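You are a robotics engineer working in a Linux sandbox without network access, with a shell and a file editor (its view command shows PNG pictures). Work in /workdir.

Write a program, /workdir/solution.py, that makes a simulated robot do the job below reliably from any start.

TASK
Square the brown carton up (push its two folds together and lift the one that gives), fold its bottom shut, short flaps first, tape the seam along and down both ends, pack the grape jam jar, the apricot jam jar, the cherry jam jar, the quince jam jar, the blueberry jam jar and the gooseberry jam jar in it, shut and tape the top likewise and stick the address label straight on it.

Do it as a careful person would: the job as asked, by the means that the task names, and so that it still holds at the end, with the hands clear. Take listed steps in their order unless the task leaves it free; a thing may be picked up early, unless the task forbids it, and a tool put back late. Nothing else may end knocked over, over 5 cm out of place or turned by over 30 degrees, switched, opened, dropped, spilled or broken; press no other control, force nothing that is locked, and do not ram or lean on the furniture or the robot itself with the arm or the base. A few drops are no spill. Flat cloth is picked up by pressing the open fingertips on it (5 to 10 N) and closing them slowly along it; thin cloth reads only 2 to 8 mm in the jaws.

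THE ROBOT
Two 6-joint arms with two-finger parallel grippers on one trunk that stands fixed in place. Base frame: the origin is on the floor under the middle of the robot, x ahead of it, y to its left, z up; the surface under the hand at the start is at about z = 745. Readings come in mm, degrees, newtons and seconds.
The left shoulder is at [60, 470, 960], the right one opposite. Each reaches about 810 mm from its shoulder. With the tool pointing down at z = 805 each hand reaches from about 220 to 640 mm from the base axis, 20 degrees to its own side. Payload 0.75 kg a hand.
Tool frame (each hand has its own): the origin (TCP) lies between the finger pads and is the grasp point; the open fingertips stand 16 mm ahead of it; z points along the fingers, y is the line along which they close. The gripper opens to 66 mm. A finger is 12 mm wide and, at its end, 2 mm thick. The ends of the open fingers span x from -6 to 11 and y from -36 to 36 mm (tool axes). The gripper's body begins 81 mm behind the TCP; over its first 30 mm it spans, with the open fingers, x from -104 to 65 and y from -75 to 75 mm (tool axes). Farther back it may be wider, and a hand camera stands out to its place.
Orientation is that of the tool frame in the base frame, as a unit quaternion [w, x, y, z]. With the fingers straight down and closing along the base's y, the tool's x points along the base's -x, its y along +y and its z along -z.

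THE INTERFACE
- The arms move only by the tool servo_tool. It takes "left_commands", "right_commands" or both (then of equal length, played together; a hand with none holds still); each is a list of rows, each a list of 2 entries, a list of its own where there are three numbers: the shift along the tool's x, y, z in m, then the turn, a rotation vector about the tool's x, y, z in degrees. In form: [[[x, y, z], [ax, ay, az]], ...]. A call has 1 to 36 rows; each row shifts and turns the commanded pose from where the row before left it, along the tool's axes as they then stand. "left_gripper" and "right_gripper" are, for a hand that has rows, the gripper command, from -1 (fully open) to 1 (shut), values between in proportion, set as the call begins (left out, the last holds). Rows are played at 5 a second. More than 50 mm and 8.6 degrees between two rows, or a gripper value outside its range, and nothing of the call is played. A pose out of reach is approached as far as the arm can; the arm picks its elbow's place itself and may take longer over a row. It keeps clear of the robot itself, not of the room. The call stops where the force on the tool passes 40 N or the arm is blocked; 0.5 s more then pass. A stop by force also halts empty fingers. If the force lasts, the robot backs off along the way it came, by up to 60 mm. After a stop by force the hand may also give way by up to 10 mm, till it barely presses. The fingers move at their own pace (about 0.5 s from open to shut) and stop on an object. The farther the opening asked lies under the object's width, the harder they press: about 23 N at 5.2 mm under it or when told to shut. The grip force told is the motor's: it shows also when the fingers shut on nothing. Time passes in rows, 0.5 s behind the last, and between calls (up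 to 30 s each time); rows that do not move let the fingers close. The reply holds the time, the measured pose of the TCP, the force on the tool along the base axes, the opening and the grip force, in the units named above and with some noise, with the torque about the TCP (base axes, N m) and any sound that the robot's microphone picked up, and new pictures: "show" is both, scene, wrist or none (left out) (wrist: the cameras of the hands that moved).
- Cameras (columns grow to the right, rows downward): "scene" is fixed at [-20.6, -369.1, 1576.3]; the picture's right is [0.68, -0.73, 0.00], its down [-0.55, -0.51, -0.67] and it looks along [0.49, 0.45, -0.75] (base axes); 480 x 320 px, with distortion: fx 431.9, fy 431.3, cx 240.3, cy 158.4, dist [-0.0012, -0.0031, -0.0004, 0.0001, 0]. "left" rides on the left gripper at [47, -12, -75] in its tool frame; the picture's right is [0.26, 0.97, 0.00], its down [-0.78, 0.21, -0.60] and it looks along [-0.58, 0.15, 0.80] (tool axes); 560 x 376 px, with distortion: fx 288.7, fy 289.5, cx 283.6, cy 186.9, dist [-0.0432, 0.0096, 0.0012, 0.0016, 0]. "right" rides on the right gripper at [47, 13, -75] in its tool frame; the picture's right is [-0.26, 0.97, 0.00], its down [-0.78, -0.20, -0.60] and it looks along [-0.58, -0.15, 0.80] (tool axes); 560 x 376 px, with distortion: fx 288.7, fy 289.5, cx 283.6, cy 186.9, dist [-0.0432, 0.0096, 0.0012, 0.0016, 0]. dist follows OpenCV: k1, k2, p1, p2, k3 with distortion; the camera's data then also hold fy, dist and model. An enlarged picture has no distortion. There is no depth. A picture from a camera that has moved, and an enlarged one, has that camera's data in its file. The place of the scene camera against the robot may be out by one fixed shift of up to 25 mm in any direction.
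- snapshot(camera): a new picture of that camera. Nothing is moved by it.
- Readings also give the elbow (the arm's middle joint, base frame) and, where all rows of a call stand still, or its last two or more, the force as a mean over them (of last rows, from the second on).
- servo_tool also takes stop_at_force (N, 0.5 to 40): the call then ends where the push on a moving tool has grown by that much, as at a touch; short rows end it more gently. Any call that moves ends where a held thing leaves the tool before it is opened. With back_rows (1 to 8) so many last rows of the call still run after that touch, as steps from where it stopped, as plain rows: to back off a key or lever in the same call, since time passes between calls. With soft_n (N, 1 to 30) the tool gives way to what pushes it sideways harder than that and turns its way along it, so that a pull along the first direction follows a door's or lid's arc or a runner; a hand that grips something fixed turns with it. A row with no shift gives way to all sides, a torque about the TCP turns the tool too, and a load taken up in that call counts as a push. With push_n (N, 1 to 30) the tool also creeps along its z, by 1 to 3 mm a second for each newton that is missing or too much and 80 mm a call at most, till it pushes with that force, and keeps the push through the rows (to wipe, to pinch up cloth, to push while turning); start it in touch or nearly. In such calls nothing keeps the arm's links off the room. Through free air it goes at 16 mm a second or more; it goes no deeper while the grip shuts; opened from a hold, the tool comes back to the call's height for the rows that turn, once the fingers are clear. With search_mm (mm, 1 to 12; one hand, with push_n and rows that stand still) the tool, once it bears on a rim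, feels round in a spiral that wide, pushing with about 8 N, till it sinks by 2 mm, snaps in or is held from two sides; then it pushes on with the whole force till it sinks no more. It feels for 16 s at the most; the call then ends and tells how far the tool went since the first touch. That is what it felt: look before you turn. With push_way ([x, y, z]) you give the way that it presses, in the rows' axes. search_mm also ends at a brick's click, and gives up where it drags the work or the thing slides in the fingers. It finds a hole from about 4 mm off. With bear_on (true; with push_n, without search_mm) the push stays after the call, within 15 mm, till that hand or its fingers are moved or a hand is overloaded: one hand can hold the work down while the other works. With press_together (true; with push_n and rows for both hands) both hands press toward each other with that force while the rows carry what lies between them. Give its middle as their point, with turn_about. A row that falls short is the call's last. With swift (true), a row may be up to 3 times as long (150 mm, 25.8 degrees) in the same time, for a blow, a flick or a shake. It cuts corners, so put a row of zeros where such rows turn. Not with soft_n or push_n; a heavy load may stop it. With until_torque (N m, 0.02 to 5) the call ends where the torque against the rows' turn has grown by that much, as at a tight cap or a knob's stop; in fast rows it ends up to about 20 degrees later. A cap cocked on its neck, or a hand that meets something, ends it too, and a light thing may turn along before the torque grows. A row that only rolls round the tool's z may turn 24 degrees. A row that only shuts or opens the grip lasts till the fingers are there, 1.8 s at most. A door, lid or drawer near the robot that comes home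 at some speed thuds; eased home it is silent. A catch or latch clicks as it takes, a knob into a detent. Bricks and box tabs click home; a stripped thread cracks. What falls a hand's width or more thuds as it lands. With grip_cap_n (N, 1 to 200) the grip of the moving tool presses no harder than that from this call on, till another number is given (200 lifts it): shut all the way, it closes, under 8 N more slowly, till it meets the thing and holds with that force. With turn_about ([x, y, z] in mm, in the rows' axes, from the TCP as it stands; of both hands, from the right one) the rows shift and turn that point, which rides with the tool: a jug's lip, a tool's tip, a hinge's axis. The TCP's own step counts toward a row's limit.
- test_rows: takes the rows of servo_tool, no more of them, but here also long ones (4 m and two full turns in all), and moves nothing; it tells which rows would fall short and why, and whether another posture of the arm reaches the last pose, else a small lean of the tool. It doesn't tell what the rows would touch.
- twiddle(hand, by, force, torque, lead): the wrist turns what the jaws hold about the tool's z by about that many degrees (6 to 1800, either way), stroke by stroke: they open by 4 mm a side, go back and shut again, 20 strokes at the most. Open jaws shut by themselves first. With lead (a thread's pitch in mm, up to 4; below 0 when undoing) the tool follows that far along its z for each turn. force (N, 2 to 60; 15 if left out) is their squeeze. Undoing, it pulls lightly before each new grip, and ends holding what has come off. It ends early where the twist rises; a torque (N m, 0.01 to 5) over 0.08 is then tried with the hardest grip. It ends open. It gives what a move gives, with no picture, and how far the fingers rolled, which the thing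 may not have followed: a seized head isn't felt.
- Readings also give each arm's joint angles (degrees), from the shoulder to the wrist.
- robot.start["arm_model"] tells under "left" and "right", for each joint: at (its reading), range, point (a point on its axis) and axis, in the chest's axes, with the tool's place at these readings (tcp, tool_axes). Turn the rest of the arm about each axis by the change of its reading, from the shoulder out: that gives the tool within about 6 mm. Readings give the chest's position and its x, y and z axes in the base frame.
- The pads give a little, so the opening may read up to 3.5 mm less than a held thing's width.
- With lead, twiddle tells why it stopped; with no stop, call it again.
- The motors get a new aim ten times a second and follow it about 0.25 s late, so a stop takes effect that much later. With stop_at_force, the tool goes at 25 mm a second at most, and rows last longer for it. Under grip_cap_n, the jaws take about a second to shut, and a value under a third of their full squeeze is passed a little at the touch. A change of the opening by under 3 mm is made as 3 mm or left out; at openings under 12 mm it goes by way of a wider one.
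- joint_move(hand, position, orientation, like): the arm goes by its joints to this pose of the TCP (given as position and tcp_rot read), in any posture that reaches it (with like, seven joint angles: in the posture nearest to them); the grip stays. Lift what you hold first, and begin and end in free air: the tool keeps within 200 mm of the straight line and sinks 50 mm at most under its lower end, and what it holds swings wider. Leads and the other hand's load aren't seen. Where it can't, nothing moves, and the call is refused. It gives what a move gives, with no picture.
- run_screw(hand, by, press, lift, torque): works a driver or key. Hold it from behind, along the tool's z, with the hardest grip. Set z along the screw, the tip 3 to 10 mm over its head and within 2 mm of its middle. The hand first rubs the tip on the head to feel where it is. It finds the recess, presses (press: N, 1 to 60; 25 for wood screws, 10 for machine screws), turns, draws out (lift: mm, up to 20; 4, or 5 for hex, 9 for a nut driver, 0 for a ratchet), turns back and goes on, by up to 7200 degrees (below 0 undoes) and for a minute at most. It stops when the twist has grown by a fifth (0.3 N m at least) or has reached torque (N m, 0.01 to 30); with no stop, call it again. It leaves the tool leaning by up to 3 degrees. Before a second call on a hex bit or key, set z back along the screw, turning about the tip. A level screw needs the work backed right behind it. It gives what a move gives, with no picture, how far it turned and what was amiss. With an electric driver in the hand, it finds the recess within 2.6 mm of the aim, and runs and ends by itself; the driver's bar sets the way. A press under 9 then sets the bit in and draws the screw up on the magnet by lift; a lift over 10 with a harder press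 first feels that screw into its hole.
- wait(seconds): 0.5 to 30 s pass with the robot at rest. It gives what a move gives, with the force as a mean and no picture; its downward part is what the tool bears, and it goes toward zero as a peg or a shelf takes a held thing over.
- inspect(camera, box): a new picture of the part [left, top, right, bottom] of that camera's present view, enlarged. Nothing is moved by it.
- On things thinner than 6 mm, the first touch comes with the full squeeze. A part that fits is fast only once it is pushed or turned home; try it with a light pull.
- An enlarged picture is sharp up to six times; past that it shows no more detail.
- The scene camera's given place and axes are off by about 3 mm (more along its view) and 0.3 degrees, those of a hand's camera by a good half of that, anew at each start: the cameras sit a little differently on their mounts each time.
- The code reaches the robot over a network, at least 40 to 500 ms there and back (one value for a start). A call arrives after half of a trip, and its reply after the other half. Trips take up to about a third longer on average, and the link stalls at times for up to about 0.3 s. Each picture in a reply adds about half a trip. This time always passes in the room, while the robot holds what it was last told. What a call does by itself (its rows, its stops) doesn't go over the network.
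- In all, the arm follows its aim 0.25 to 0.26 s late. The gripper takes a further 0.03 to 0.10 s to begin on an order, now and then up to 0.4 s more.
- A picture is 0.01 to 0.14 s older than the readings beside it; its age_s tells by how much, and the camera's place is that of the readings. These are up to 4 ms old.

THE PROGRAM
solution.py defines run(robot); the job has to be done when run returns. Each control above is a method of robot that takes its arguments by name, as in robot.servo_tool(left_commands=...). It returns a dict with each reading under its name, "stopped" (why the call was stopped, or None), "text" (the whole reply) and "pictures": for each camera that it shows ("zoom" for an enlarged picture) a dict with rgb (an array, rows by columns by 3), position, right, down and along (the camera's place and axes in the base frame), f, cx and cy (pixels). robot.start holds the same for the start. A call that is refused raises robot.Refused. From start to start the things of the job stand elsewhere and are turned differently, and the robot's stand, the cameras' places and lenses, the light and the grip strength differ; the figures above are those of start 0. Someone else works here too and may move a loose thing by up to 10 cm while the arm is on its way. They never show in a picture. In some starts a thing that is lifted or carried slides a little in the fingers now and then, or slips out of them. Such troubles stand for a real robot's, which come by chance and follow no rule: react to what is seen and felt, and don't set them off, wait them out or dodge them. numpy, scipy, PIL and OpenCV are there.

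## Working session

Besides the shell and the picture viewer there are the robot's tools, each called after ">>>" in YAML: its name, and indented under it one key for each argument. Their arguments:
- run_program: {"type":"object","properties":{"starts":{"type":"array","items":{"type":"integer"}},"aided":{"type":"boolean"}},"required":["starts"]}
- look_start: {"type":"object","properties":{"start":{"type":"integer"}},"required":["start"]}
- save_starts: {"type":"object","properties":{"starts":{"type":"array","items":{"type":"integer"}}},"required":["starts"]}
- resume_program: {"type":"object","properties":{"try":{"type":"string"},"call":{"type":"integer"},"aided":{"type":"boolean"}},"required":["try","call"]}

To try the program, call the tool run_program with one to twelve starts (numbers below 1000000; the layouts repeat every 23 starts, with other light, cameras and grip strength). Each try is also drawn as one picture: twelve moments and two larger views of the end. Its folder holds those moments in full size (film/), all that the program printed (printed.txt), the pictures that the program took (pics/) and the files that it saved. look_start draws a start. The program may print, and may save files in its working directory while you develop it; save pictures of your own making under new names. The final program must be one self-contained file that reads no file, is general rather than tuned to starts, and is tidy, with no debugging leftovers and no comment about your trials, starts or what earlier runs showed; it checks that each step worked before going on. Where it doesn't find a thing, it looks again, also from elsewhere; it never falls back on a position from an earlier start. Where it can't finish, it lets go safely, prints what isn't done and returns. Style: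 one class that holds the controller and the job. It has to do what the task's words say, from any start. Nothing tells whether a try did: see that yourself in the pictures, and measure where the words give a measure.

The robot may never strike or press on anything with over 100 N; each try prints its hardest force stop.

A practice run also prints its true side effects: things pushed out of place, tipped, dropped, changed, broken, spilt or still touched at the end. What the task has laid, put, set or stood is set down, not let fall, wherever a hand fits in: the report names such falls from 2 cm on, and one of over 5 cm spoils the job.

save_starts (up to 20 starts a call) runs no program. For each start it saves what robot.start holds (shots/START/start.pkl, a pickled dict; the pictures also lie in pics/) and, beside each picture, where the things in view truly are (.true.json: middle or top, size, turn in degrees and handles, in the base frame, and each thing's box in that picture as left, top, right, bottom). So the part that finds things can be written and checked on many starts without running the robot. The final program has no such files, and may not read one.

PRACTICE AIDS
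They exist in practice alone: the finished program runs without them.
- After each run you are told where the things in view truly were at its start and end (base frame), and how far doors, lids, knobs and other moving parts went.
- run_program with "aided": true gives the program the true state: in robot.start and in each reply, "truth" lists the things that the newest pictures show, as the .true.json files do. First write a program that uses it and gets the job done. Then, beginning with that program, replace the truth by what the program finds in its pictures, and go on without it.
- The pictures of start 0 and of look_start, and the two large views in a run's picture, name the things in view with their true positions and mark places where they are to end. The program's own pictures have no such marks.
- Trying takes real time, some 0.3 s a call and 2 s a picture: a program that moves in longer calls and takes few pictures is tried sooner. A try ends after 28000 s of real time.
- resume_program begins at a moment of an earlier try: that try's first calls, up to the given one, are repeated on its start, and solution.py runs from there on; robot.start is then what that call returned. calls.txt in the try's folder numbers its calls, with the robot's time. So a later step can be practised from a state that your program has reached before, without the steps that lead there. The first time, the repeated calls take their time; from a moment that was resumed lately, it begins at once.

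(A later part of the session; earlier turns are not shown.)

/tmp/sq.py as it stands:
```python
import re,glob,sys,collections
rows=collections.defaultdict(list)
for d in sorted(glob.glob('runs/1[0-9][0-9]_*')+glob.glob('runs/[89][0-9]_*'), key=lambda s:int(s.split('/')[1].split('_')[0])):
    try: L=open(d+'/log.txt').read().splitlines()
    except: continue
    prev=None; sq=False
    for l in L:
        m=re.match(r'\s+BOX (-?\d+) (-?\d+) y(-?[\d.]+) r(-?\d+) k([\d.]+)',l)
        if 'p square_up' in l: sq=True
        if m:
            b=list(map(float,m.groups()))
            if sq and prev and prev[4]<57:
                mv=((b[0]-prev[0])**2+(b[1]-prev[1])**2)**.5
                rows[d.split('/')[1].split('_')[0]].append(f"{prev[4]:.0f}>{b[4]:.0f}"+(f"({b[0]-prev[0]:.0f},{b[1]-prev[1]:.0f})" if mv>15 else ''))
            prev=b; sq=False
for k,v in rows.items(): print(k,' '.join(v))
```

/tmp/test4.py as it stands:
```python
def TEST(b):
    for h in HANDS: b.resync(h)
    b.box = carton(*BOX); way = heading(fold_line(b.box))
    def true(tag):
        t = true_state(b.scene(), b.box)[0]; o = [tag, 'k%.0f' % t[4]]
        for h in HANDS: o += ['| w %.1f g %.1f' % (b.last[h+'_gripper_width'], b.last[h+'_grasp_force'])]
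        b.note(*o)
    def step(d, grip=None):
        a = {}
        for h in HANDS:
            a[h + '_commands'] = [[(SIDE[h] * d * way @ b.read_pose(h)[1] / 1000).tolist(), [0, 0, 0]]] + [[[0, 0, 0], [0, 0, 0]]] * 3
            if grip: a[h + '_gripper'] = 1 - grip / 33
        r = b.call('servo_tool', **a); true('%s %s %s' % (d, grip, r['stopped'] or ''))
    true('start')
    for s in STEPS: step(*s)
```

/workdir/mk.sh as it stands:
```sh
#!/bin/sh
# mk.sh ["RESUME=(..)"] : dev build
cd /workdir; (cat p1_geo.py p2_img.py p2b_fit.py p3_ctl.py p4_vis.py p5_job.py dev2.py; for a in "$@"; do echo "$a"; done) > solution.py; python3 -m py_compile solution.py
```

>>> run_program:
  starts: [278,280,282,284,285,287,291,292,294]
  aided: true

```text
start 278: the program ran to its end; ended at 807 s after 414 calls; force stops 0; side effects: none; picture: runs/150_start278/film.png
truly, at the start (base frame, mm): grape jam jar middle [389.0, 363.0, 783.0], turned -61.0 degrees; brown carton inside top [304.0, -100.0, 818.0], turned 1.0 degrees; apricot jam jar middle [422.0, 279.0, 783.0], turned -83.0 degrees; cherry jam jar middle [471.0, 395.0, 783.0], turned -49.0 degrees; quince jam jar middle [504.0, 311.0, 783.0], turned -74.0 degrees; blueberry jam jar middle [553.0, 427.0, 783.0], turned -69.0 degrees; gooseberry jam jar middle [586.0, 344.0, 783.0], turned -57.0 degrees; address label middle [406.0, -248.0, 820.0], turned -79.0 degrees; brown carton left wall middle [273.0, -58.0, 753.0], turned to 2.0 degrees (shut 90.0, open 0.0); brown carton back wall middle [443.0, -55.0, 756.0], turned to 178.0 degrees (shut 90.0, open 0.0); brown carton front top flap middle [301.0, 26.0, 747.0], turned to 0.0 degrees (shut 90.0, open 0.0); brown carton left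 top flap middle [271.0, 22.0, 753.0], turned to 0.0 degrees (shut 90.0, open 0.0); brown carton back top flap middle [441.0, 29.0, 756.0], turned to 0.0 degrees (shut 90.0, open 0.0); brown carton left bottom flap middle [275.0, -138.0, 753.0], turned to 0.0 degrees (shut 90.0, open 0.0); brown carton front bottom flap middle [305.0, -141.0, 747.0], turned to 0.0 degrees (shut 90.0, open 0.0); brown carton back bottom flap middle [445.0, -138.0, 756.0], turned to 0.0 degrees (shut 90.0, open 0.0)
truly, at the end (base frame, mm): brown carton middle [284.0, -39.0, 864.0], turned -37.0 degrees; grape jam jar middle [389.0, 363.0, 783.0], turned -61.0 degrees; brown carton inside top [328.0, 18.0, 906.0], turned -37.0 degrees; apricot jam jar middle [422.0, 279.0, 783.0], turned -83.0 degrees; cherry jam jar middle [471.0, 395.0, 783.0], turned -49.0 degrees; quince jam jar middle [504.0, 311.0, 783.0], turned -74.0 degrees; blueberry jam jar middle [553.0, 427.0, 783.0], turned -69.0 degrees; gooseberry jam jar middle [586.0, 344.0, 783.0], turned -57.0 degrees; address label middle [406.0, -248.0, 820.0], turned -79.0 degrees; brown carton left bottom flap middle [247.0, 79.0, 944.0], turned to -0.1 degrees (shut 90.0, open 0.0); brown carton back bottom flap middle [374.0, 77.0, 948.0], turned to -4.5 degrees (shut 90.0, open 0.0); brown carton front bottom flap middle [284.0, -39.0, 948.0], turned to 0.0 degrees (shut 90.0, open 0.0); brown carton right bottom flap middle [409.0, -44.0, 944.0], turned to 0.0 degrees (shut 90.0, open 0.0); brown carton left wall middle [247.0, 79.0, 864.0], turned to 89.2 degrees (shut 90.0, open 0.0); brown carton back wall middle [372.0, 74.0, 864.0], turned to 90.8 degrees (shut 90.0, open 0.0); label feeder middle [432.0, -243.0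, 782.0], turned -79.0 degrees
truly, parts that move: brown carton left wall turns from 90 (shut) to 0 (open) degrees: 2 at the start, 2 to 135 on the way, 89.2 at the end; brown carton back wall turns from 90 (shut) to 0 (open) degrees: 178 at the start, 45 to 178 on the way, 90.8 at the end; brown carton front top flap turns from 90 (shut) to 0 (open) degrees: 0 at the start, 0 to 1.3 on the way, 0.8 at the end; brown carton left top flap turns from 90 (shut) to 0 (open) degrees: 0 at the start, -1.4 to 0.1 on the way, -1.2 at the end; brown carton back top flap turns from 90 (shut) to 0 (open) degrees: 0 at the start, -0.2 to 2.4 on the way, 0 at the end; brown carton left bottom flap turns from 90 (shut) to 0 (open) degrees: 0 at the start, -0.2 to 0 on the way, -0.1 at the end; brown carton front bottom flap turns from 90 (shut) to 0 (open) degrees: 0 at the start, 0 to 2.5 on the way, 0 at the end; brown carton back bottom flap turns from 90 (shut) to 0 (open) degrees: 0 at the start, -15.4 to 0 on the way, -4.5 at the end
Trouble: a fold has jammed in the jaws
Trouble: stopped in row 4 (left hand): the held thing left the tool; the commanded pose is now the measured one
Trouble: stopped in row 5 (left hand): the held thing left the tool; the commanded pose is now the measured one
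Trouble: stopped in row 5 (left hand): the held thing left the tool; the commanded pose is now the measured one
Trouble: stopped in row 7 (left hand): the held thing left the tool; the commanded pose is now the measured one
Trouble: stopped in row 7 (left hand): the held thing left the tool; the commanded pose is now the measured one
EXC shutting and taping its bottom KeyError('until')

start 280: the program ran to its end; ended at 359 s after 213 calls; force stops 0; side effects: none; picture: runs/150_start280/film.png
truly, at the start (base frame, mm): brown carton middle [317.0, 37.0, 747.0], turned 0.0 degrees; grape jam jar middle [544.0, 383.0, 783.0], turned 126.0 degrees; brown carton inside top [317.0, -5.0, 818.0], turned 0.0 degrees; apricot jam jar middle [503.0, 463.0, 783.0], turned 104.0 degrees; cherry jam jar middle [467.0, 342.0, 783.0], turned 138.0 degrees; quince jam jar middle [425.0, 422.0, 783.0], turned 113.0 degrees; blueberry jam jar middle [389.0, 301.0, 783.0], turned 118.0 degrees; gooseberry jam jar middle [347.0, 381.0, 783.0], turned 130.0 degrees; address label middle [443.0, -176.0, 820.0], turned -87.0 degrees; brown carton left wall middle [286.0, 37.0, 753.0], turned to 2.0 degrees (shut 90.0, open 0.0); brown carton left bottom flap middle [287.0, -43.0, 753.0], turned to 0.0 degrees (shut 90.0, open 0.0); brown carton front bottom flap middle [317.0, -47.0, 747.0], turned to 0.0 degrees (shut 90.0, open 0.0); brown carton left top flap middle [286.0, 116.0, 753.0], turned to 0.0 degrees (shut 90.0, open 0.0); brown carton front top flap middle [316.0, 121.0, 747.0], turned to 0.0 degrees (shut 90.0, open 0.0); brown carton back wall middle [456.0, 38.0, 756.0], turned to 178.0 degrees (shut 90.0, open 0.0); brown carton back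 bottom flap middle [457.0, -46.0, 756.0], turned to 0.0 degrees (shut 90.0, open 0.0)
truly, at the end (base frame, mm): brown carton middle [293.0, -39.0, 864.0], turned -35.0 degrees; grape jam jar middle [544.0, 383.0, 783.0], turned 126.0 degrees; brown carton inside top [334.0, 20.0, 906.0], turned -35.0 degrees; apricot jam jar middle [503.0, 463.0, 783.0], turned 104.0 degrees; cherry jam jar middle [467.0, 342.0, 783.0], turned 138.0 degrees; blueberry jam jar middle [389.0, 301.0, 783.0], turned 118.0 degrees; address label middle [443.0, -176.0, 820.0], turned -87.0 degrees; brown carton left bottom flap middle [252.0, 77.0, 944.0], turned to -0.3 degrees (shut 90.0, open 0.0); brown carton back bottom flap middle [378.0, 78.0, 948.0], turned to -1.4 degrees (shut 90.0, open 0.0); brown carton front bottom flap middle [293.0, -39.0, 948.0], turned to -0.0 degrees (shut 90.0, open 0.0); brown carton right bottom flap middle [419.0, -39.0, 944.0], turned to 0.0 degrees (shut 90.0, open 0.0); brown carton left wall middle [252.0, 77.0, 864.0], turned to 88.5 degrees (shut 90.0, open 0.0); brown carton back wall middle [378.0, 77.0, 864.0], turned to 91.5 degrees (shut 90.0, open 0.0); red tape gun middle [363.0, -420.0, 774.0], turned -7.0 degrees; brown carton right wall middle [419.0, -39.0, 864.0], turned to 88.5 degrees (shut 90.0, open 0.0); label feeder middle [469.0, -175.0, 782.0], turned -87.0 degrees
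truly, parts that move: brown carton left wall turns from 90 (shut) to 0 (open) degrees: 2 at the start, 2 to 135 on the way, 88.5 at the end; brown carton left bottom flap turns from 90 (shut) to 0 (open) degrees: 0 at the start, -0.3 to 0.4 on the way, -0.3 at the end; brown carton front bottom flap turns from 90 (shut) to 0 (open) degrees: 0 at the start, 0 to 1.7 on the way, -0 at the end; brown carton left top flap turns from 90 (shut) to 0 (open) degrees: 0 at the start, -0.6 to 1.4 on the way, -0.6 at the end; brown carton front top flap turns from 90 (shut) to 0 (open) degrees: 0 at the start, 0 to 1.3 on the way, 0.9 at the end; brown carton back wall turns from 90 (shut) to 0 (open) degrees: 178 at the start, 45 to 178 on the way, 91.5 at the end; brown carton back bottom flap turns from 90 (shut) to 0 (open) degrees: 0 at the start, -11.2 to 0 on the way, -1.4 at the end; brown carton back top flap turns from 90 (shut) to 0 (open) degrees: 0 at the start, 0 to 1.7 on the way, 0.5 at the end
EXC shutting and taping its bottom KeyError('until')

start 282: the program ran to its end; ended at 444 s after 260 calls; force stops 0; side effects: none; picture: runs/150_start282/film.png
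truly, at the start (base frame, mm): brown carton middle [362.0, 123.0, 747.0], turned -70.0 degrees; grape jam jar middle [487.0, 352.0, 783.0], turned 67.0 degrees; brown carton inside top [323.0, 109.0, 818.0], turned -70.0 degrees; apricot jam jar middle [533.0, 429.0, 783.0], turned 45.0 degrees; cherry jam jar middle [411.0, 397.0, 783.0], turned 79.0 degrees; quince jam jar middle [457.0, 474.0, 783.0], turned 54.0 degrees; blueberry jam jar middle [336.0, 442.0, 783.0], turned 59.0 degrees; gooseberry jam jar middle [382.0, 519.0, 783.0], turned 71.0 degrees; address label middle [466.0, -175.0, 820.0], turned -91.0 degrees; brown carton front bottom flap middle [283.0, 95.0, 747.0], turned to 0.0 degrees (shut 90.0, open 0.0); brown carton left bottom flap middle [277.0, 125.0, 753.0], turned to 0.0 degrees (shut 90.0, open 0.0); brown carton back bottom flap middle [330.0, -37.0, 756.0], turned to 0.0 degrees (shut 90.0, open 0.0); brown carton left wall middle [352.0, 152.0, 753.0], turned to 2.0 degrees (shut 90.0, open 0.0); brown carton back wall middle [409.0, -9.0, 756.0], turned to 178.0 degrees (shut 90.0, open 0.0); brown carton left top flap middle [427.0, 178.0, 753.0], turned to 0.0 degrees (shut 90.0, open 0.0); brown carton front top flap middle [441.0, 151.0, 747.0], turned to 0.0 degrees (shut 90.0, open 0.0)
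truly, at the end (base frame, mm): brown carton middle [291.0, -40.0, 864.0], turned -35.0 degrees; grape jam jar middle [487.0, 352.0, 783.0], turned 67.0 degrees; brown carton inside top [333.0, 18.0, 906.0], turned -35.0 degrees; apricot jam jar middle [533.0, 429.0, 783.0], turned 45.0 degrees; cherry jam jar middle [411.0, 397.0, 783.0], turned 79.0 degrees; quince jam jar middle [457.0, 474.0, 783.0], turned 54.0 degrees; blueberry jam jar middle [336.0, 442.0, 783.0], turned 59.0 degrees; gooseberry jam jar middle [382.0, 519.0, 783.0], turned 71.0 degrees; address label middle [466.0, -175.0, 820.0], turned -91.0 degrees; brown carton left bottom flap middle [250.0, 77.0, 944.0], turned to -0.7 degrees (shut 90.0, open 0.0); brown carton back bottom flap middle [376.0, 77.0, 948.0], turned to -1.5 degrees (shut 90.0, open 0.0); brown carton front bottom flap middle [291.0, -40.0, 948.0], turned to -0.0 degrees (shut 90.0, open 0.0); brown carton right bottom flap middle [417.0, -41.0, 944.0], turned to 0.1 degrees (shut 90.0, open 0.0); brown carton left wall middle [250.0, 77.0, 864.0], turned to 89.0 degrees (shut 90.0, open 0.0); brown carton back wall middle [376.0, 76.0, 864.0], turned to 90.9 degrees (shut 90.0, open 0.0); red tape gun middle [400.0, -322.0, 774.0], turned 0.0 degrees
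truly, parts that move: brown carton front bottom flap turns from 90 (shut) to 0 (open) degrees: 0 at the start, 0 to 1.6 on the way, -0 at the end; brown carton left bottom flap turns from 90 (shut) to 0 (open) degrees: 0 at the start, -0.7 to 0 on the way, -0.7 at the end; brown carton back bottom flap turns from 90 (shut) to 0 (open) degrees: 0 at the start, -11.2 to 0.5 on the way, -1.5 at the end; brown carton left wall turns from 90 (shut) to 0 (open) degrees: 2 at the start, 2 to 135 on the way, 89 at the end; brown carton back wall turns from 90 (shut) to 0 (open) degrees: 178 at the start, 45 to 178 on the way, 90.9 at the end; brown carton left top flap turns from 90 (shut) to 0 (open) degrees: 0 at the start, -0.6 to 1.3 on the way, -0.6 at the end; brown carton front top flap turns from 90 (shut) to 0 (open) degrees: 0 at the start, 0 to 0.8 on the way, 0.8 at the end; brown carton back top flap turns from 90 (shut) to 0 (open) degrees: 0 at the start, -0.1 to 1.7 on the way, 0.3 at the end
Trouble: not to be seen: apricot
EXC shutting and taping its bottom KeyError('until')

start 284: the program ran to its end; ended at 506 s after 281 calls; force stops 0; side effects: none; picture: runs/150_start284/film.png
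truly, at the start (base frame, mm): grape jam jar middle [435.0, 336.0, 783.0], turned 14.0 degrees; brown carton inside top [320.0, 14.0, 818.0], turned -2.0 degrees; apricot jam jar middle [524.0, 345.0, 783.0], turned -8.0 degrees; cherry jam jar middle [425.0, 423.0, 783.0], turned 26.0 degrees; quince jam jar middle [515.0, 433.0, 783.0], turned 1.0 degrees; blueberry jam jar middle [416.0, 511.0, 783.0], turned 6.0 degrees; gooseberry jam jar middle [505.0, 520.0, 783.0], turned 18.0 degrees; address label middle [421.0, -208.0, 820.0], turned -81.0 degrees; brown carton left wall middle [291.0, 57.0, 753.0], turned to 2.0 degrees (shut 90.0, open 0.0); brown carton left bottom flap middle [289.0, -23.0, 753.0], turned to 0.0 degrees (shut 90.0, open 0.0); brown carton front bottom flap middle [319.0, -28.0, 747.0], turned to 0.0 degrees (shut 90.0, open 0.0); brown carton back wall middle [461.0, 52.0, 756.0], turned to 178.0 degrees (shut 90.0, open 0.0); brown carton back bottom flap middle [459.0, -32.0, 756.0], turned to 0.0 degrees (shut 90.0, open 0.0); brown carton left top flap middle [294.0, 137.0, 753.0], turned to 0.0 degrees (shut 90.0, open 0.0); brown carton front top flap middle [324.0, 140.0, 747.0], turned to 0.0 degrees (shut 90.0, open 0.0); brown carton back top flap middle [464.0, 136.0, 756.0], turned to 0.0 degrees (shut 90.0, open 0.0)
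truly, at the end (base frame, mm): brown carton middle [286.0, -45.0, 864.0], turned -36.0 degrees; grape jam jar middle [435.0, 336.0, 783.0], turned 14.0 degrees; brown carton inside top [328.0, 13.0, 906.0], turned -36.0 degrees; apricot jam jar middle [524.0, 345.0, 783.0], turned -8.0 degrees; cherry jam jar middle [425.0, 423.0, 783.0], turned 26.0 degrees; quince jam jar middle [515.0, 433.0, 783.0], turned 1.0 degrees; blueberry jam jar middle [416.0, 511.0, 783.0], turned 6.0 degrees; gooseberry jam jar middle [505.0, 520.0, 783.0], turned 18.0 degrees; address label middle [421.0, -208.0, 820.0], turned -81.0 degrees; brown carton left bottom flap middle [246.0, 73.0, 944.0], turned to 0.1 degrees (shut 90.0, open 0.0); brown carton back bottom flap middle [372.0, 71.0, 948.0], turned to -1.5 degrees (shut 90.0, open 0.0); brown carton front bottom flap middle [286.0, -45.0, 948.0], turned to -0.0 degrees (shut 90.0, open 0.0); brown carton right bottom flap middle [411.0, -47.0, 944.0], turned to 0.2 degrees (shut 90.0, open 0.0); brown carton left wall middle [246.0, 73.0, 864.0], turned to 89.4 degrees (shut 90.0, open 0.0); brown carton back wall middle [371.0, 71.0, 864.0], turned to 90.6 degrees (shut 90.0, open 0.0); brown carton right wall middle [411.0, -47.0, 864.0], turned to 89.4 degrees (shut 90.0, open 0.0)
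truly, parts that move: brown carton left wall turns from 90 (shut) to 0 (open) degrees: 2 at the start, 2 to 135 on the way, 89.4 at the end; brown carton left bottom flap turns from 90 (shut) to 0 (open) degrees: 0 at the start, 0 to 0.1 on the way, 0.1 at the end; brown carton front bottom flap turns from 90 (shut) to 0 (open) degrees: 0 at the start, 0 to 1.5 on the way, -0 at the end; brown carton back wall turns from 90 (shut) to 0 (open) degrees: 178 at the start, 45 to 178 on the way, 90.6 at the end; brown carton back bottom flap turns from 90 (shut) to 0 (open) degrees: 0 at the start, -10.9 to 0.5 on the way, -1.5 at the end; brown carton left top flap turns from 90 (shut) to 0 (open) degrees: 0 at the start, -0.9 to 0 on the way, -0.9 at the end; brown carton front top flap turns from 90 (shut) to 0 (open) degrees: 0 at the start, 0 to 0.7 on the way, 0.7 at the end; brown carton back top flap turns from 90 (shut) to 0 (open) degrees: 0 at the start, 0 to 2 on the way, 0.6 at the end
Trouble: stopped in row 5 (left hand): the held thing left the tool; the commanded pose is now the measured one
Trouble: stopped in row 6 (right hand): the held thing left the tool; the commanded pose is now the measured one
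EXC shutting and taping its bottom KeyError('until')

start 285: the program ran to its end; ended at 359 s after 206 calls; force stops 0; side effects: none; picture: runs/150_start285/film.png
truly, at the start (base frame, mm): brown carton middle [343.0, 113.0, 747.0], turned -94.0 degrees; grape jam jar middle [406.0, 480.0, 783.0], turned -117.0 degrees; brown carton inside top [301.0, 116.0, 818.0], turned -94.0 degrees; apricot jam jar middle [355.0, 406.0, 783.0], turned -139.0 degrees; cherry jam jar middle [479.0, 430.0, 783.0], turned -105.0 degrees; quince jam jar middle [427.0, 356.0, 783.0], turned -130.0 degrees; blueberry jam jar middle [551.0, 379.0, 783.0], turned -125.0 degrees; gooseberry jam jar middle [499.0, 306.0, 783.0], turned -113.0 degrees; address label middle [457.0, -231.0, 820.0], turned -81.0 degrees; brown carton back bottom flap middle [249.0, -20.0, 756.0], turned to 0.0 degrees (shut 90.0, open 0.0); brown carton back wall middle [333.0, -26.0, 756.0], turned to 178.0 degrees (shut 90.0, open 0.0); brown carton front bottom flap middle [259.0, 119.0, 747.0], turned to 0.0 degrees (shut 90.0, open 0.0); brown carton left bottom flap middle [266.0, 149.0, 753.0], turned to 0.0 degrees (shut 90.0, open 0.0); brown carton left wall middle [345.0, 143.0, 753.0], turned to 2.0 degrees (shut 90.0, open 0.0); brown carton back top flap middle [416.0, -33.0, 756.0], turned to 0.0 degrees (shut 90.0, open 0.0); brown carton front top flap middle [427.0, 107.0, 747.0], turned to 0.0 degrees (shut 90.0, open 0.0)
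truly, at the end (base frame, mm): brown carton middle [287.0, -41.0, 864.0], turned -36.0 degrees; grape jam jar middle [406.0, 480.0, 783.0], turned -117.0 degrees; brown carton inside top [329.0, 17.0, 906.0], turned -36.0 degrees; apricot jam jar middle [355.0, 406.0, 783.0], turned -139.0 degrees; cherry jam jar middle [479.0, 430.0, 783.0], turned -105.0 degrees; quince jam jar middle [427.0, 356.0, 783.0], turned -130.0 degrees; blueberry jam jar middle [551.0, 379.0, 783.0], turned -125.0 degrees; gooseberry jam jar middle [499.0, 306.0, 783.0], turned -113.0 degrees; address label middle [457.0, -231.0, 820.0], turned -81.0 degrees; brown carton left bottom flap middle [247.0, 77.0, 944.0], turned to -1.2 degrees (shut 90.0, open 0.0); brown carton back bottom flap middle [373.0, 75.0, 948.0], turned to -1.5 degrees (shut 90.0, open 0.0); brown carton front bottom flap middle [287.0, -41.0, 948.0], turned to -0.0 degrees (shut 90.0, open 0.0); brown carton right bottom flap middle [412.0, -43.0, 944.0], turned to -0.1 degrees (shut 90.0, open 0.0); brown carton left wall middle [247.0, 76.0, 864.0], turned to 88.8 degrees (shut 90.0, open 0.0); brown carton back wall middle [373.0, 74.0, 864.0], turned to 91.2 degrees (shut 90.0, open 0.0); brown carton right wall middle [412.0, -43.0, 864.0], turned to 88.8 degrees (shut 90.0, open 0.0)
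truly, parts that move: brown carton back bottom flap turns from 90 (shut) to 0 (open) degrees: 0 at the start, -11.2 to 0.6 on the way, -1.5 at the end; brown carton back wall turns from 90 (shut) to 0 (open) degrees: 178 at the start, 45 to 178 on the way, 91.2 at the end; brown carton front bottom flap turns from 90 (shut) to 0 (open) degrees: 0 at the start, 0 to 0 on the way, -0 at the end; brown carton left bottom flap turns from 90 (shut) to 0 (open) degrees: 0 at the start, -2.4 to 0 on the way, -1.2 at the end; brown carton left wall turns from 90 (shut) to 0 (open) degrees: 2 at the start, 2 to 135 on the way, 88.8 at the end; brown carton back top flap turns from 90 (shut) to 0 (open) degrees: 0 at the start, -0.3 to 1.6 on the way, 0.8 at the end; brown carton front top flap turns from 90 (shut) to 0 (open) degrees: 0 at the start, 0 to 0.9 on the way, 0.9 at the end; brown carton left top flap turns from 90 (shut) to 0 (open) degrees: 0 at the start, -1.2 to 1.3 on the way, -1.2 at the end
EXC shutting and taping its bottom KeyError('until')

start 287: the program ran to its end; ended at 302 s after 174 calls; force stops 0; side effects: none; picture: runs/150_start287/film.png
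truly, at the start (base frame, mm): grape jam jar middle [426.0, 258.0, 783.0], turned 36.0 degrees; brown carton inside top [318.0, 4.0, 818.0], turned 13.0 degrees; apricot jam jar middle [506.0, 300.0, 783.0], turned 14.0 degrees; cherry jam jar middle [385.0, 336.0, 783.0], turned 48.0 degrees; quince jam jar middle [465.0, 378.0, 783.0], turned 23.0 degrees; blueberry jam jar middle [345.0, 414.0, 783.0], turned 28.0 degrees; gooseberry jam jar middle [424.0, 456.0, 783.0], turned 40.0 degrees; address label middle [474.0, -202.0, 820.0], turned -107.0 degrees; brown carton left bottom flap middle [297.0, -39.0, 753.0], turned to 0.0 degrees (shut 90.0, open 0.0); brown carton front bottom flap middle [327.0, -36.0, 747.0], turned to 0.0 degrees (shut 90.0, open 0.0); brown carton left wall middle [279.0, 39.0, 753.0], turned to 2.0 degrees (shut 90.0, open 0.0); brown carton back bottom flap middle [463.0, -4.0, 756.0], turned to 0.0 degrees (shut 90.0, open 0.0); brown carton back wall middle [444.0, 77.0, 756.0], turned to 178.0 degrees (shut 90.0, open 0.0); brown carton left top flap middle [260.0, 116.0, 753.0], turned to 0.0 degrees (shut 90.0, open 0.0); brown carton front top flap middle [289.0, 127.0, 747.0], turned to 0.0 degrees (shut 90.0, open 0.0); brown carton back top flap middle [425.0, 159.0, 756.0], turned to 0.0 degrees (shut 90.0, open 0.0)
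truly, at the end (base frame, mm): brown carton middle [382.0, 61.0, 864.0], turned 144.0 degrees; grape jam jar middle [426.0, 258.0, 783.0], turned 36.0 degrees; brown carton inside top [340.0, 3.0, 906.0], turned 144.0 degrees; apricot jam jar middle [506.0, 300.0, 783.0], turned 14.0 degrees; cherry jam jar middle [385.0, 336.0, 783.0], turned 48.0 degrees; quince jam jar middle [465.0, 378.0, 783.0], turned 23.0 degrees; blueberry jam jar middle [345.0, 414.0, 783.0], turned 28.0 degrees; gooseberry jam jar middle [424.0, 456.0, 783.0], turned 40.0 degrees; address label middle [474.0, -202.0, 820.0], turned -107.0 degrees; brown carton right bottom flap middle [256.0, 64.0, 944.0], turned to 0.2 degrees (shut 90.0, open 0.0); brown carton back bottom flap middle [294.0, -53.0, 948.0], turned to -1.5 degrees (shut 90.0, open 0.0); brown carton front bottom flap middle [382.0, 61.0, 948.0], turned to -0.0 degrees (shut 90.0, open 0.0); brown carton left bottom flap middle [421.0, -56.0, 944.0], turned to -0.8 degrees (shut 90.0, open 0.0); brown carton right wall middle [256.0, 64.0, 864.0], turned to 88.0 degrees (shut 90.0, open 0.0); brown carton back wall middle [295.0, -52.0, 864.0], turned to 92.0 degrees (shut 90.0, open 0.0); brown carton left wall middle [421.0, -55.0, 864.0], turned to 88.0 degrees (shut 90.0, open 0.0)
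truly, parts that move: brown carton left bottom flap turns from 90 (shut) to 0 (open) degrees: 0 at the start, -0.9 to 0 on the way, -0.8 at the end; brown carton front bottom flap turns from 90 (shut) to 0 (open) degrees: 0 at the start, 0 to 1.7 on the way, -0 at the end; brown carton left wall turns from 90 (shut) to 0 (open) degrees: 2 at the start, 2 to 135 on the way, 88 at the end; brown carton back bottom flap turns from 90 (shut) to 0 (open) degrees: 0 at the start, -10.8 to 1.4 on the way, -1.5 at the end; brown carton back wall turns from 90 (shut) to 0 (open) degrees: 178 at the start, 45 to 178 on the way, 92 at the end; brown carton left top flap turns from 90 (shut) to 0 (open) degrees: 0 at the start, -1.1 to 1.3 on the way, -1.1 at the end; brown carton front top flap turns from 90 (shut) to 0 (open) degrees: 0 at the start, 0 to 1 on the way, 0.7 at the end; brown carton back top flap turns from 90 (shut) to 0 (open) degrees: 0 at the start, -0.2 to 0.3 on the way, 0.3 at the end
EXC shutting and taping its bottom KeyError('until')

start 291: the program ran to its end; ended at 353 s after 194 calls; force stops 0; side effects: none; picture: runs/150_start291/film.png
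truly, at the start (base frame, mm): brown carton middle [349.0, -92.0, 747.0], turned -6.0 degrees; grape jam jar middle [326.0, 199.0, 783.0], turned -19.0 degrees; brown carton inside top [345.0, -134.0, 818.0], turned -6.0 degrees; apricot jam jar middle [406.0, 158.0, 783.0], turned -41.0 degrees; cherry jam jar middle [366.0, 277.0, 783.0], turned -7.0 degrees; quince jam jar middle [446.0, 236.0, 783.0], turned -32.0 degrees; blueberry jam jar middle [406.0, 355.0, 783.0], turned -27.0 degrees; gooseberry jam jar middle [486.0, 314.0, 783.0], turned -15.0 degrees; address label middle [426.0, -372.0, 820.0], turned -74.0 degrees; brown carton left top flap middle [327.0, -9.0, 753.0], turned to 0.0 degrees (shut 90.0, open 0.0); brown carton front top flap middle [357.0, -8.0, 747.0], turned to 0.0 degrees (shut 90.0, open 0.0); brown carton left wall middle [319.0, -89.0, 753.0], turned to 2.0 degrees (shut 90.0, open 0.0); brown carton left bottom flap middle [311.0, -169.0, 753.0], turned to 0.0 degrees (shut 90.0, open 0.0); brown carton back top flap middle [496.0, -22.0, 756.0], turned to 0.0 degrees (shut 90.0, open 0.0); brown carton front bottom flap middle [341.0, -175.0, 747.0], turned to 0.0 degrees (shut 90.0, open 0.0); brown carton back wall middle [488.0, -105.0, 756.0], turned to 178.0 degrees (shut 90.0, open 0.0)
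truly, at the end (base frame, mm): brown carton middle [303.0, -57.0, 864.0], turned -36.0 degrees; grape jam jar middle [326.0, 199.0, 783.0], turned -19.0 degrees; brown carton inside top [344.0, 1.0, 906.0], turned -36.0 degrees; apricot jam jar middle [406.0, 158.0, 783.0], turned -41.0 degrees; cherry jam jar middle [366.0, 277.0, 783.0], turned -7.0 degrees; quince jam jar middle [446.0, 236.0, 783.0], turned -32.0 degrees; gooseberry jam jar middle [486.0, 314.0, 783.0], turned -15.0 degrees; address label middle [426.0, -372.0, 820.0], turned -74.0 degrees; brown carton front bottom flap middle [302.0, -58.0, 948.0], turned to -1.4 degrees (shut 90.0, open 0.0); brown carton left bottom flap middle [263.0, 60.0, 944.0], turned to 0.0 degrees (shut 90.0, open 0.0); brown carton back bottom flap middle [389.0, 59.0, 948.0], turned to -0.8 degrees (shut 90.0, open 0.0); brown carton right bottom flap middle [428.0, -59.0, 944.0], turned to -0.0 degrees (shut 90.0, open 0.0); brown carton left wall middle [263.0, 60.0, 864.0], turned to 88.8 degrees (shut 90.0, open 0.0); brown carton back wall middle [388.0, 58.0, 864.0], turned to 91.2 degrees (shut 90.0, open 0.0); brown carton right wall middle [429.0, -59.0, 864.0], turned to 88.8 degrees (shut 90.0, open 0.0); label feeder middle [451.0, -365.0, 782.0], turned -74.0 degrees
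truly, parts that move: brown carton left top flap turns from 90 (shut) to 0 (open) degrees: 0 at the start, -1.3 to 0.1 on the way, -1.3 at the end; brown carton front top flap turns from 90 (shut) to 0 (open) degrees: 0 at the start, 0 to 1.8 on the way, 0.8 at the end; brown carton left wall turns from 90 (shut) to 0 (open) degrees: 2 at the start, 2 to 135 on the way, 88.8 at the end; brown carton left bottom flap turns from 90 (shut) to 0 (open) degrees: 0 at the start, 0 to 0 on the way, 0 at the end; brown carton back top flap turns from 90 (shut) to 0 (open) degrees: 0 at the start, 0 to 0.5 on the way, 0.4 at the end; brown carton front bottom flap turns from 90 (shut) to 0 (open) degrees: 0 at the start, -2.6 to 0 on the way, -1.4 at the end; brown carton back wall turns from 90 (shut) to 0 (open) degrees: 178 at the start, 45 to 178 on the way, 91.2 at the end; brown carton back bottom flap turns from 90 (shut) to 0 (open) degrees: 0 at the start, -11.1 to 3.2 on the way, -0.8 at the end
EXC shutting and taping its bottom KeyError('until')

start 292: the program ran to its end; ended at 598 s after 306 calls; force stops 0; side effects: none; picture: runs/150_start292/film.png
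truly, at the start (base frame, mm): brown carton middle [371.0, -28.0, 747.0], turned 1.0 degrees; grape jam jar middle [471.0, 362.0, 783.0], turned 116.0 degrees; brown carton inside top [371.0, -70.0, 818.0], turned 1.0 degrees; apricot jam jar middle [443.0, 448.0, 783.0], turned 94.0 degrees; cherry jam jar middle [387.0, 335.0, 783.0], turned 128.0 degrees; quince jam jar middle [359.0, 421.0, 783.0], turned 103.0 degrees; blueberry jam jar middle [303.0, 308.0, 783.0], turned 108.0 degrees; gooseberry jam jar middle [275.0, 393.0, 783.0], turned 120.0 degrees; address label middle [451.0, -249.0, 820.0], turned -68.0 degrees; brown carton left top flap middle [339.0, 52.0, 753.0], turned to 0.0 degrees (shut 90.0, open 0.0); brown carton left wall middle [340.0, -28.0, 753.0], turned to 2.0 degrees (shut 90.0, open 0.0); brown carton front top flap middle [370.0, 56.0, 747.0], turned to 0.0 degrees (shut 90.0, open 0.0); jam jar board middle [373.0, 378.0, 750.0], turned 108.0 degrees; brown carton left bottom flap middle [341.0, -108.0, 753.0], turned to 0.0 degrees (shut 90.0, open 0.0); brown carton front bottom flap middle [372.0, -112.0, 747.0], turned to 0.0 degrees (shut 90.0, open 0.0); brown carton back top flap middle [509.0, 58.0, 756.0], turned to 0.0 degrees (shut 90.0, open 0.0)
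truly, at the end (base frame, mm): brown carton middle [381.0, 68.0, 864.0], turned 146.0 degrees; brown carton inside top [340.0, 9.0, 906.0], turned 146.0 degrees; apricot jam jar middle [443.0, 448.0, 783.0], turned 94.0 degrees; address label middle [451.0, -249.0, 820.0], turned -68.0 degrees; brown carton right bottom flap middle [254.0, 67.0, 944.0], turned to -0.3 degrees (shut 90.0, open 0.0); brown carton back bottom flap middle [296.0, -50.0, 948.0], turned to -3.3 degrees (shut 90.0, open 0.0); brown carton front bottom flap middle [381.0, 68.0, 948.0], turned to -0.0 degrees (shut 90.0, open 0.0); brown carton left bottom flap middle [423.0, -47.0, 944.0], turned to 0.2 degrees (shut 90.0, open 0.0); brown carton right wall middle [254.0, 67.0, 864.0], turned to 88.4 degrees (shut 90.0, open 0.0); brown carton back wall middle [297.0, -48.0, 864.0], turned to 91.6 degrees (shut 90.0, open 0.0); brown carton left wall middle [423.0, -47.0, 864.0], turned to 88.4 degrees (shut 90.0, open 0.0); jam jar board middle [373.0, 378.0, 750.0], turned 108.0 degrees; label feeder middle [475.0, -240.0, 782.0], turned -68.0 degrees; red tape gun middle [405.0, -432.0, 774.0], turned -11.0 degrees; brown carton right top flap middle [255.0, 67.0, 784.0], turned to 0.9 degrees (shut 90.0, open 0.0); brown carton back top flap middle [297.0, -48.0, 780.0], turned to 0.2 degrees (shut 90.0, open 0.0)
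truly, parts that move: brown carton left top flap turns from 90 (shut) to 0 (open) degrees: 0 at the start, -1.4 to 0 on the way, -1.1 at the end; brown carton left wall turns from 90 (shut) to 0 (open) degrees: 2 at the start, 2 to 135 on the way, 88.4 at the end; brown carton front top flap turns from 90 (shut) to 0 (open) degrees: 0 at the start, -0.1 to 1.4 on the way, 1 at the end; brown carton left bottom flap turns from 90 (shut) to 0 (open) degrees: 0 at the start, 0 to 0.2 on the way, 0.2 at the end; brown carton front bottom flap turns from 90 (shut) to 0 (open) degrees: 0 at the start, 0 to 3.3 on the way, -0 at the end; brown carton back top flap turns from 90 (shut) to 0 (open) degrees: 0 at the start, -0.3 to 2.3 on the way, 0.2 at the end; brown carton back wall turns from 90 (shut) to 0 (open) degrees: 178 at the start, 45 to 178 on the way, 91.6 at the end; brown carton right top flap turns from 90 (shut) to 0 (open) degrees: -0 at the start, -0.2 to 1.1 on the way, 0.9 at the end
Trouble: a fold has jammed in the jaws
Trouble: a fold has jammed in the jaws
Trouble: stopped in row 1 (right hand): the held thing left the tool; the commanded pose is now the measured one
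Trouble: stopped in row 10 (right hand): the held thing left the tool; the commanded pose is now the measured one
Trouble: the carton isn't where it was
EXC shutting and taping its bottom KeyError('until')

start 294: the program ran to its end; ended at 389 s after 197 calls; force stops 0; side effects: none; picture: runs/150_start294/film.png
truly, at the start (base frame, mm): grape jam jar middle [479.0, 419.0, 783.0], turned 130.0 degrees; brown carton inside top [313.0, -35.0, 818.0], turned 10.0 degrees; apricot jam jar middle [432.0, 495.0, 783.0], turned 108.0 degrees; cherry jam jar middle [404.0, 372.0, 783.0], turned 142.0 degrees; quince jam jar middle [357.0, 449.0, 783.0], turned 117.0 degrees; blueberry jam jar middle [330.0, 326.0, 783.0], turned 122.0 degrees; gooseberry jam jar middle [282.0, 402.0, 783.0], turned 134.0 degrees; address label middle [442.0, -208.0, 820.0], turned -106.0 degrees; brown carton left top flap middle [262.0, 80.0, 753.0], turned to 0.0 degrees (shut 90.0, open 0.0); brown carton front top flap middle [291.0, 89.0, 747.0], turned to 0.0 degrees (shut 90.0, open 0.0); brown carton left wall middle [276.0, 1.0, 753.0], turned to 2.0 degrees (shut 90.0, open 0.0); brown carton left bottom flap middle [290.0, -78.0, 753.0], turned to 0.0 degrees (shut 90.0, open 0.0); brown carton front bottom flap middle [320.0, -76.0, 747.0], turned to 0.0 degrees (shut 90.0, open 0.0); brown carton back top flap middle [429.0, 113.0, 756.0], turned to 0.0 degrees (shut 90.0, open 0.0); brown carton back wall middle [443.0, 30.0, 756.0], turned to 178.0 degrees (shut 90.0, open 0.0); jam jar board middle [381.0, 411.0, 750.0], turned 122.0 degrees
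truly, at the end (base frame, mm): brown carton middle [286.0, -48.0, 864.0], turned -36.0 degrees; grape jam jar middle [479.0, 419.0, 783.0], turned 130.0 degrees; brown carton inside top [328.0, 9.0, 906.0], turned -36.0 degrees; apricot jam jar middle [432.0, 495.0, 783.0], turned 108.0 degrees; cherry jam jar middle [404.0, 372.0, 783.0], turned 142.0 degrees; quince jam jar middle [357.0, 449.0, 783.0], turned 117.0 degrees; blueberry jam jar middle [330.0, 326.0, 783.0], turned 122.0 degrees; gooseberry jam jar middle [282.0, 402.0, 783.0], turned 134.0 degrees; address label middle [442.0, -208.0, 820.0], turned -106.0 degrees; brown carton left bottom flap middle [247.0, 70.0, 944.0], turned to -1.2 degrees (shut 90.0, open 0.0); brown carton back bottom flap middle [374.0, 68.0, 948.0], turned to -3.9 degrees (shut 90.0, open 0.0); brown carton front bottom flap middle [286.0, -48.0, 948.0], turned to -0.0 degrees (shut 90.0, open 0.0); brown carton right bottom flap middle [411.0, -52.0, 944.0], turned to -0.0 degrees (shut 90.0, open 0.0); brown carton left wall middle [247.0, 69.0, 864.0], turned to 89.1 degrees (shut 90.0, open 0.0); brown carton back wall middle [373.0, 66.0, 864.0], turned to 90.9 degrees (shut 90.0, open 0.0); brown carton right wall middle [411.0, -52.0, 864.0], turned to 89.1 degrees (shut 90.0, open 0.0)
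truly, parts that move: brown carton left top flap turns from 90 (shut) to 0 (open) degrees: 0 at the start, -1.4 to 1.3 on the way, -1.3 at the end; brown carton front top flap turns from 90 (shut) to 0 (open) degrees: 0 at the start, 0 to 0.7 on the way, 0.7 at the end; brown carton left wall turns from 90 (shut) to 0 (open) degrees: 2 at the start, 2 to 135 on the way, 89.1 at the end; brown carton left bottom flap turns from 90 (shut) to 0 (open) degrees: 0 at the start, -2 to 0 on the way, -1.2 at the end; brown carton front bottom flap turns from 90 (shut) to 0 (open) degrees: 0 at the start, 0 to 1.7 on the way, -0 at the end; brown carton back top flap turns from 90 (shut) to 0 (open) degrees: 0 at the start, 0 to 1.6 on the way, 0.4 at the end; brown carton back wall turns from 90 (shut) to 0 (open) degrees: 178 at the start, 45 to 178 on the way, 90.9 at the end; brown carton right top flap turns from 90 (shut) to 0 (open) degrees: -0 at the start, -0 to 1 on the way, 0.9 at the end
EXC shutting and taping its bottom KeyError('until')
```

```bash
cd /workdir && python3 /tmp/sq.py | tail -1; for s in 278 292; do echo "== $s"; awk '/== 1 /{p=1} /== 2 /{p=0} p' runs/150_start$s/log.txt | grep -E "BOX|square_up:17(4[5-9]|5[0-9])|TROUBLE|  state" | sed -E 's/\[[-0-9 |]*\] 0\.[0-9]+\/[0-9]+.*//; s/ p square_up//; s/F\[[^]]*\] //g; s/\[[0-9]+ -?[0-9]+ 8[0-9]+\] //g; s/ \[[-0-9 |]*\]//; s/TROUBLE [^ ]* /TROUBLE /; s/STOP.*/STOP/' | cut -c1-90 | grep -v "r90" | head -44; done
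```

```text
150 50>75 44>32(21,14) 38>32 32>54(-18,13) 50>75 51>77 47>77 46>76 48>54 54>76 52>73 50>73
== 278
  BOX 372 43 y69.0 r0 k48.3 
.130:1745 |l e[1 0.6 1 ] w12 g0 |r e[-0.8 1.7 -0.2] w11 g9
.131:1745 |l e[3.5 3.9 0.6] w10 g32 |r e[0.9 -2.6 -0.1] w11 g9
TROUBLE a fold has jammed in the jaws call 131
  state 373 44 y68.5 r-0 k48.3 z119 p0
  BOX 374 43 y67.2 r0 k53.9 
.161:1745 |l e[0.5 0.7 0.6] w15 g0 |r e[-0.5 -0.3 -0.3] w15 g0
.162:1745 |l e[1.3 3.1 0.3] w15 g1 |r e[0.9 -2.8 -0.1] w15 g0
.163:1745 |l e[0.1 3.4 -0.3] w15 g0 |r e[1.9 -3.6 0 ] w14 g0
.164:1748 |l e[1.4 3.9 -1.1] w14 g0 |r e[1.2 -2.8 0 ] w14 g1
.167:1751 |l e[-0.2 0.4 -0.1] w26 g0 |r e[-0.1 1.2 0.2] w26 g0
  BOX 383 37 y56.0 r0 k76.0 
.188:1745 |l e[0.6 1.8 -0.2] w26 g0 |r e[1.4 -1.2 0.4] w26 g0
.189:1745 |l e[2.5 2.9 0 ] w26 g2 |r e[1 -2.8 -0.2] w26 g1
.190:1745 |l e[2.8 4.7 0.1] w26 g3 |r e[2.9 -3.1 -0.5] w27 g2
.191:1748 |l e[4.9 44 -1.2] w26 g1 |r e[-2.9 -43.1 0 ] w26 g0 STOP
TROUBLE stopped in row 4 (left hand): the held thing left the tool; the commanded pose is 
  state 382 38 y47.1 r-0 k104.5 z119 p-0
  BOX 385 63 y58.8 r0 k73.2 
.223:1745 |l e[0.2 0.9 0.1] w26 g1 |r e[1 -0.7 0.2] w26 g0
.224:1745 |l e[2.3 2.7 0.3] w26 g1 |r e[2 -2.2 0 ] w26 g1
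.225:1745 |l e[1.6 3.9 1.3] w26 g3 |r e[2.3 -3.3 0.2] w27 g3
.226:1748 |l e[5.2 39.6 -0.5] w26 g0 |r e[-0.3 -38.3 -0.4] w26 g0 STOP
TROUBLE stopped in row 5 (left hand): the held thing left the tool; the commanded pose is 
  state 386 64 y47.5 r-0 k109.2 z119 p0
  BOX 387 93 y59.5 r0 k75.2 
.257:1745 |l e[0.2 1.3 -0.5] w26 g0 |r e[1.5 0.6 0.9] w26 g0
.258:1745 |l e[1.5 3.4 -0.1] w26 g1 |r e[1.8 -1.6 0.8] w26 g1
.259:1745 |l e[1.3 3.7 -0.2] w27 g3 |r e[3.1 -3 0.7] w27 g2
.260:1748 |l e[3.3 42.8 0.2] w26 g0 |r e[-1.9 -40.3 -0.2] w26 g0 STOP
TROUBLE stopped in row 5 (left hand): the held thing left the tool; the commanded pose is 
  state 386 95 y49.1 r-0 k106.7 z119 p0
  BOX 392 88 y62.6 r0 k73.2 
.291:1745 |l e[0.3 1.3 0.2] w26 g0 |r e[1 -1 0.4] w26 g0
.292:1745 |l e[0.8 2.8 0.1] w26 g1 |r e[2.8 -3.2 0.1] w26 g1
.293:1745 |l e[2 4.2 -0.3] w27 g2 |r e[3.7 -3.3 0.3] w27 g3
.294:1748 |l e[2.9 30.9 -0.6] w26 g0 |r e[1.6 -31.3 0.4] w26 g0 STOP
TROUBLE stopped in row 7 (left hand): the held thing left the tool; the commanded pose is 
  state 393 88 y49.2 r-0 k117.1 z119 p-0
  BOX 388 114 y63.7 r0 k77.8 
.325:1745 |l e[2.2 0 1.3] w26 g0 |r e[1.4 -0.7 -0.6] w26 g0
.326:1745 |l e[2.7 0.5 1.2] w26 g1 |r e[1.7 -2.8 -1 ] w26 g1
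.327:1745 |l e[1.4 2.3 1.2] w27 g2 |r e[3.7 -2.9 -0.5] w26 g2
.328:1748 |l e[1.5 25.8 0.2] w26 g0 |r e[4.2 -28.1 -1 ] w26 g1 STOP
== 292
  BOX 380 38 y73.9 r0 k44.4 
.130:1745 |l e[-0.3 1 0.1] w11 g0 |r e[1.2 -0.9 1.6] w11 g0
.131:1745 |l e[1 2.4 -0.1] w10 g33 |r e[2.8 -3.5 1.2] w10 g33
TROUBLE a fold has jammed in the jaws call 131
  state 379 40 y73.6 r0 k46.7 z119 p0
  BOX 401 52 y90.7 r0 k32.5 
  BOX 369 48 y80.1 r0 k37.6 
.181:1745 |l e[0.2 -0.4 -0.3] w8 g33 |r e[1.6 -1.4 1.2] w9 g14
TROUBLE a fold has jammed in the jaws call 181
  state 368 50 y81.2 r-0 k36.4 z119 p0
TROUBLE stopped in row 1 (right hand): the held thing left the tool; the commanded pose is
  state 363 47 y90.0 r1 k20.2 z119 p-0
  BOX 363 47 y88.8 r0 k31.6 
.213:1745 |l e[-0.7 0 -0.4] w8 g0 |r e[-0.1 -1.1 -0.6] w9 g2
.214:1745 |l e[-0.6 1 -0.6] w8 g1 |r e[1 -2.7 -0.4] w9 g3
.215:1745 |l e[-0.6 1.4 -0.8] w8 g1 |r e[2.4 -1.9 0.1] w9 g4
.216:1748 |l e[-0.8 2.8 -1.4] w8 g0 |r e[4.6 -6.4 -1.4] w8 g0 STOP
TROUBLE stopped in row 10 (right hand): the held thing left the tool; the commanded pose i
  state 363 48 y63.0 r0 k107.7 z119 p-0
  BOX 345 60 y79.3 r0 k53.7 
TROUBLE the carton isn't where it was call 243
  state 352 73 y79.6 r-0 k66.3 z119 p0
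  BOX 354 71 y79.1 r0 k65.7 
.271:1745 |l e[-1.6 0.5 -0.3] w26 g0 |r e[1.4 -1 0.9] w26 g0
.272:1745 |l e[0 1.7 -0.5] w26 g1 |r e[4.2 -3.9 0.8] w26 g1
.273:1745 |l e[0.8 1.6 -0.9] w26 g1 |r e[3.8 -4.5 0.9] w27 g0
.274:1748 |l e[2.7 7.9 -4.1] w26 g2 |r e[10.4 -11.3 -1.4] w27 g2
.277:1751 |l e[0.1 -0.4 0.8] w26 g0 |r e[-0.3 -0.4 -1.1] w26 g0
  BOX 360 71 y63.4 r0 k99.1 
  BOX 343 6 y145.5 r0 k89.2 
```

```bash
cd /workdir && cp bak/140/p5_job.py p5_job.py && ./mk.sh "RESUME=('140_start284',1)" "BOX=(373,60,70.5,0,51)" "STEPS=[(-9,),(0,5),(0,14.7),(9,),(5,),(1.5,),(1.5,),(1.5,),(1.5,),(1.5,),(1.5,),(3,),(3,),(3,)]" "$(cat /tmp/test4.py)"
```

```text
(no output)
```

>>> resume_program:
  try: "140_start284"
  call: 115
  aided: true

```text
start 284: the program ran to its end; ended at 257 s after 29 calls; force stops 0; side effects: jam carton is still touched; jam carton left is still touched; picture: runs/151_start284/film.png
truly, at the start (base frame, mm): grape jam jar middle [435.0, 336.0, 783.0], turned 14.0 degrees; brown carton inside top [320.0, 14.0, 818.0], turned -2.0 degrees; apricot jam jar middle [524.0, 345.0, 783.0], turned -8.0 degrees; cherry jam jar middle [425.0, 423.0, 783.0], turned 26.0 degrees; quince jam jar middle [515.0, 433.0, 783.0], turned 1.0 degrees; blueberry jam jar middle [416.0, 511.0, 783.0], turned 6.0 degrees; gooseberry jam jar middle [505.0, 520.0, 783.0], turned 18.0 degrees; address label middle [421.0, -208.0, 820.0], turned -81.0 degrees; brown carton left wall middle [291.0, 57.0, 753.0], turned to 2.0 degrees (shut 90.0, open 0.0); brown carton left bottom flap middle [289.0, -23.0, 753.0], turned to 0.0 degrees (shut 90.0, open 0.0); brown carton front bottom flap middle [319.0, -28.0, 747.0], turned to 0.0 degrees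 (shut 90.0, open 0.0); brown carton back wall middle [461.0, 52.0, 756.0], turned to 178.0 degrees (shut 90.0, open 0.0); brown carton back bottom flap middle [459.0, -32.0, 756.0], turned to 0.0 degrees (shut 90.0, open 0.0); brown carton left top flap middle [294.0, 137.0, 753.0], turned to 0.0 degrees (shut 90.0, open 0.0); brown carton front top flap middle [324.0, 140.0, 747.0], turned to 0.0 degrees (shut 90.0, open 0.0); brown carton back top flap middle [464.0, 136.0, 756.0], turned to 0.0 degrees (shut 90.0, open 0.0)
truly, at the end (base frame, mm): brown carton middle [431.0, 18.0, 864.0], turned 61.0 degrees; grape jam jar middle [435.0, 336.0, 783.0], turned 14.0 degrees; apricot jam jar middle [524.0, 345.0, 783.0], turned -8.0 degrees; cherry jam jar middle [425.0, 423.0, 783.0], turned 26.0 degrees; quince jam jar middle [515.0, 433.0, 783.0], turned 1.0 degrees; blueberry jam jar middle [416.0, 511.0, 783.0], turned 6.0 degrees; gooseberry jam jar middle [505.0, 520.0, 783.0], turned 18.0 degrees; address label middle [421.0, -208.0, 820.0], turned -81.0 degrees; brown carton back wall middle [352.0, 137.0, 864.0], turned to 118.4 degrees (shut 90.0, open 0.0); brown carton left wall middle [342.0, -11.0, 864.0], turned to 61.6 degrees (shut 90.0, open 0.0); brown carton right wall middle [442.0, 166.0, 864.0], turned to 61.6 degrees (shut 90.0, open 0.0); brown carton back bottom flap middle [352.0, 137.0, 948.0], turned to -1.0 degrees (shut 90.0, open 0.0); brown carton left bottom flap middle [342.0, -11.0, 944.0], turned to 0.2 degrees (shut 90.0, open 0.0); brown carton right bottom flap middle [442.0, 166.0, 944.0], turned to -0.0 degrees (shut 90.0, open 0.0); brown carton back top flap middle [352.0, 137.0, 780.0], turned to -0.3 degrees (shut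 90.0, open 0.0); brown carton front bottom flap middle [431.0, 18.0, 948.0], turned to -0.0 degrees (shut 90.0, open 0.0)
truly, parts that move: brown carton left wall turns from 90 (shut) to 0 (open) degrees: 2 at the start, 2 to 61.6 on the way, 61.6 at the end; brown carton left bottom flap turns from 90 (shut) to 0 (open) degrees: 0 at the start, 0 to 0.2 on the way, 0.2 at the end; brown carton front bottom flap turns from 90 (shut) to 0 (open) degrees: 0 at the start, 0 to 0 on the way, -0 at the end; brown carton back wall turns from 90 (shut) to 0 (open) degrees: 178 at the start, 118.4 to 178 on the way, 118.4 at the end; brown carton back bottom flap turns from 90 (shut) to 0 (open) degrees: 0 at the start, -1.1 to 0 on the way, -1 at the end; brown carton left top flap turns from 90 (shut) to 0 (open) degrees: 0 at the start, -1.5 to 0 on the way, -1.5 at the end; brown carton front top flap turns from 90 (shut) to 0 (open) degrees: 0 at the start, 0 to 0 on the way, 0 at the end; brown carton back top flap turns from 90 (shut) to 0 (open) degrees: 0 at the start, -0.3 to 0 on the way, -0.3 at the end
```

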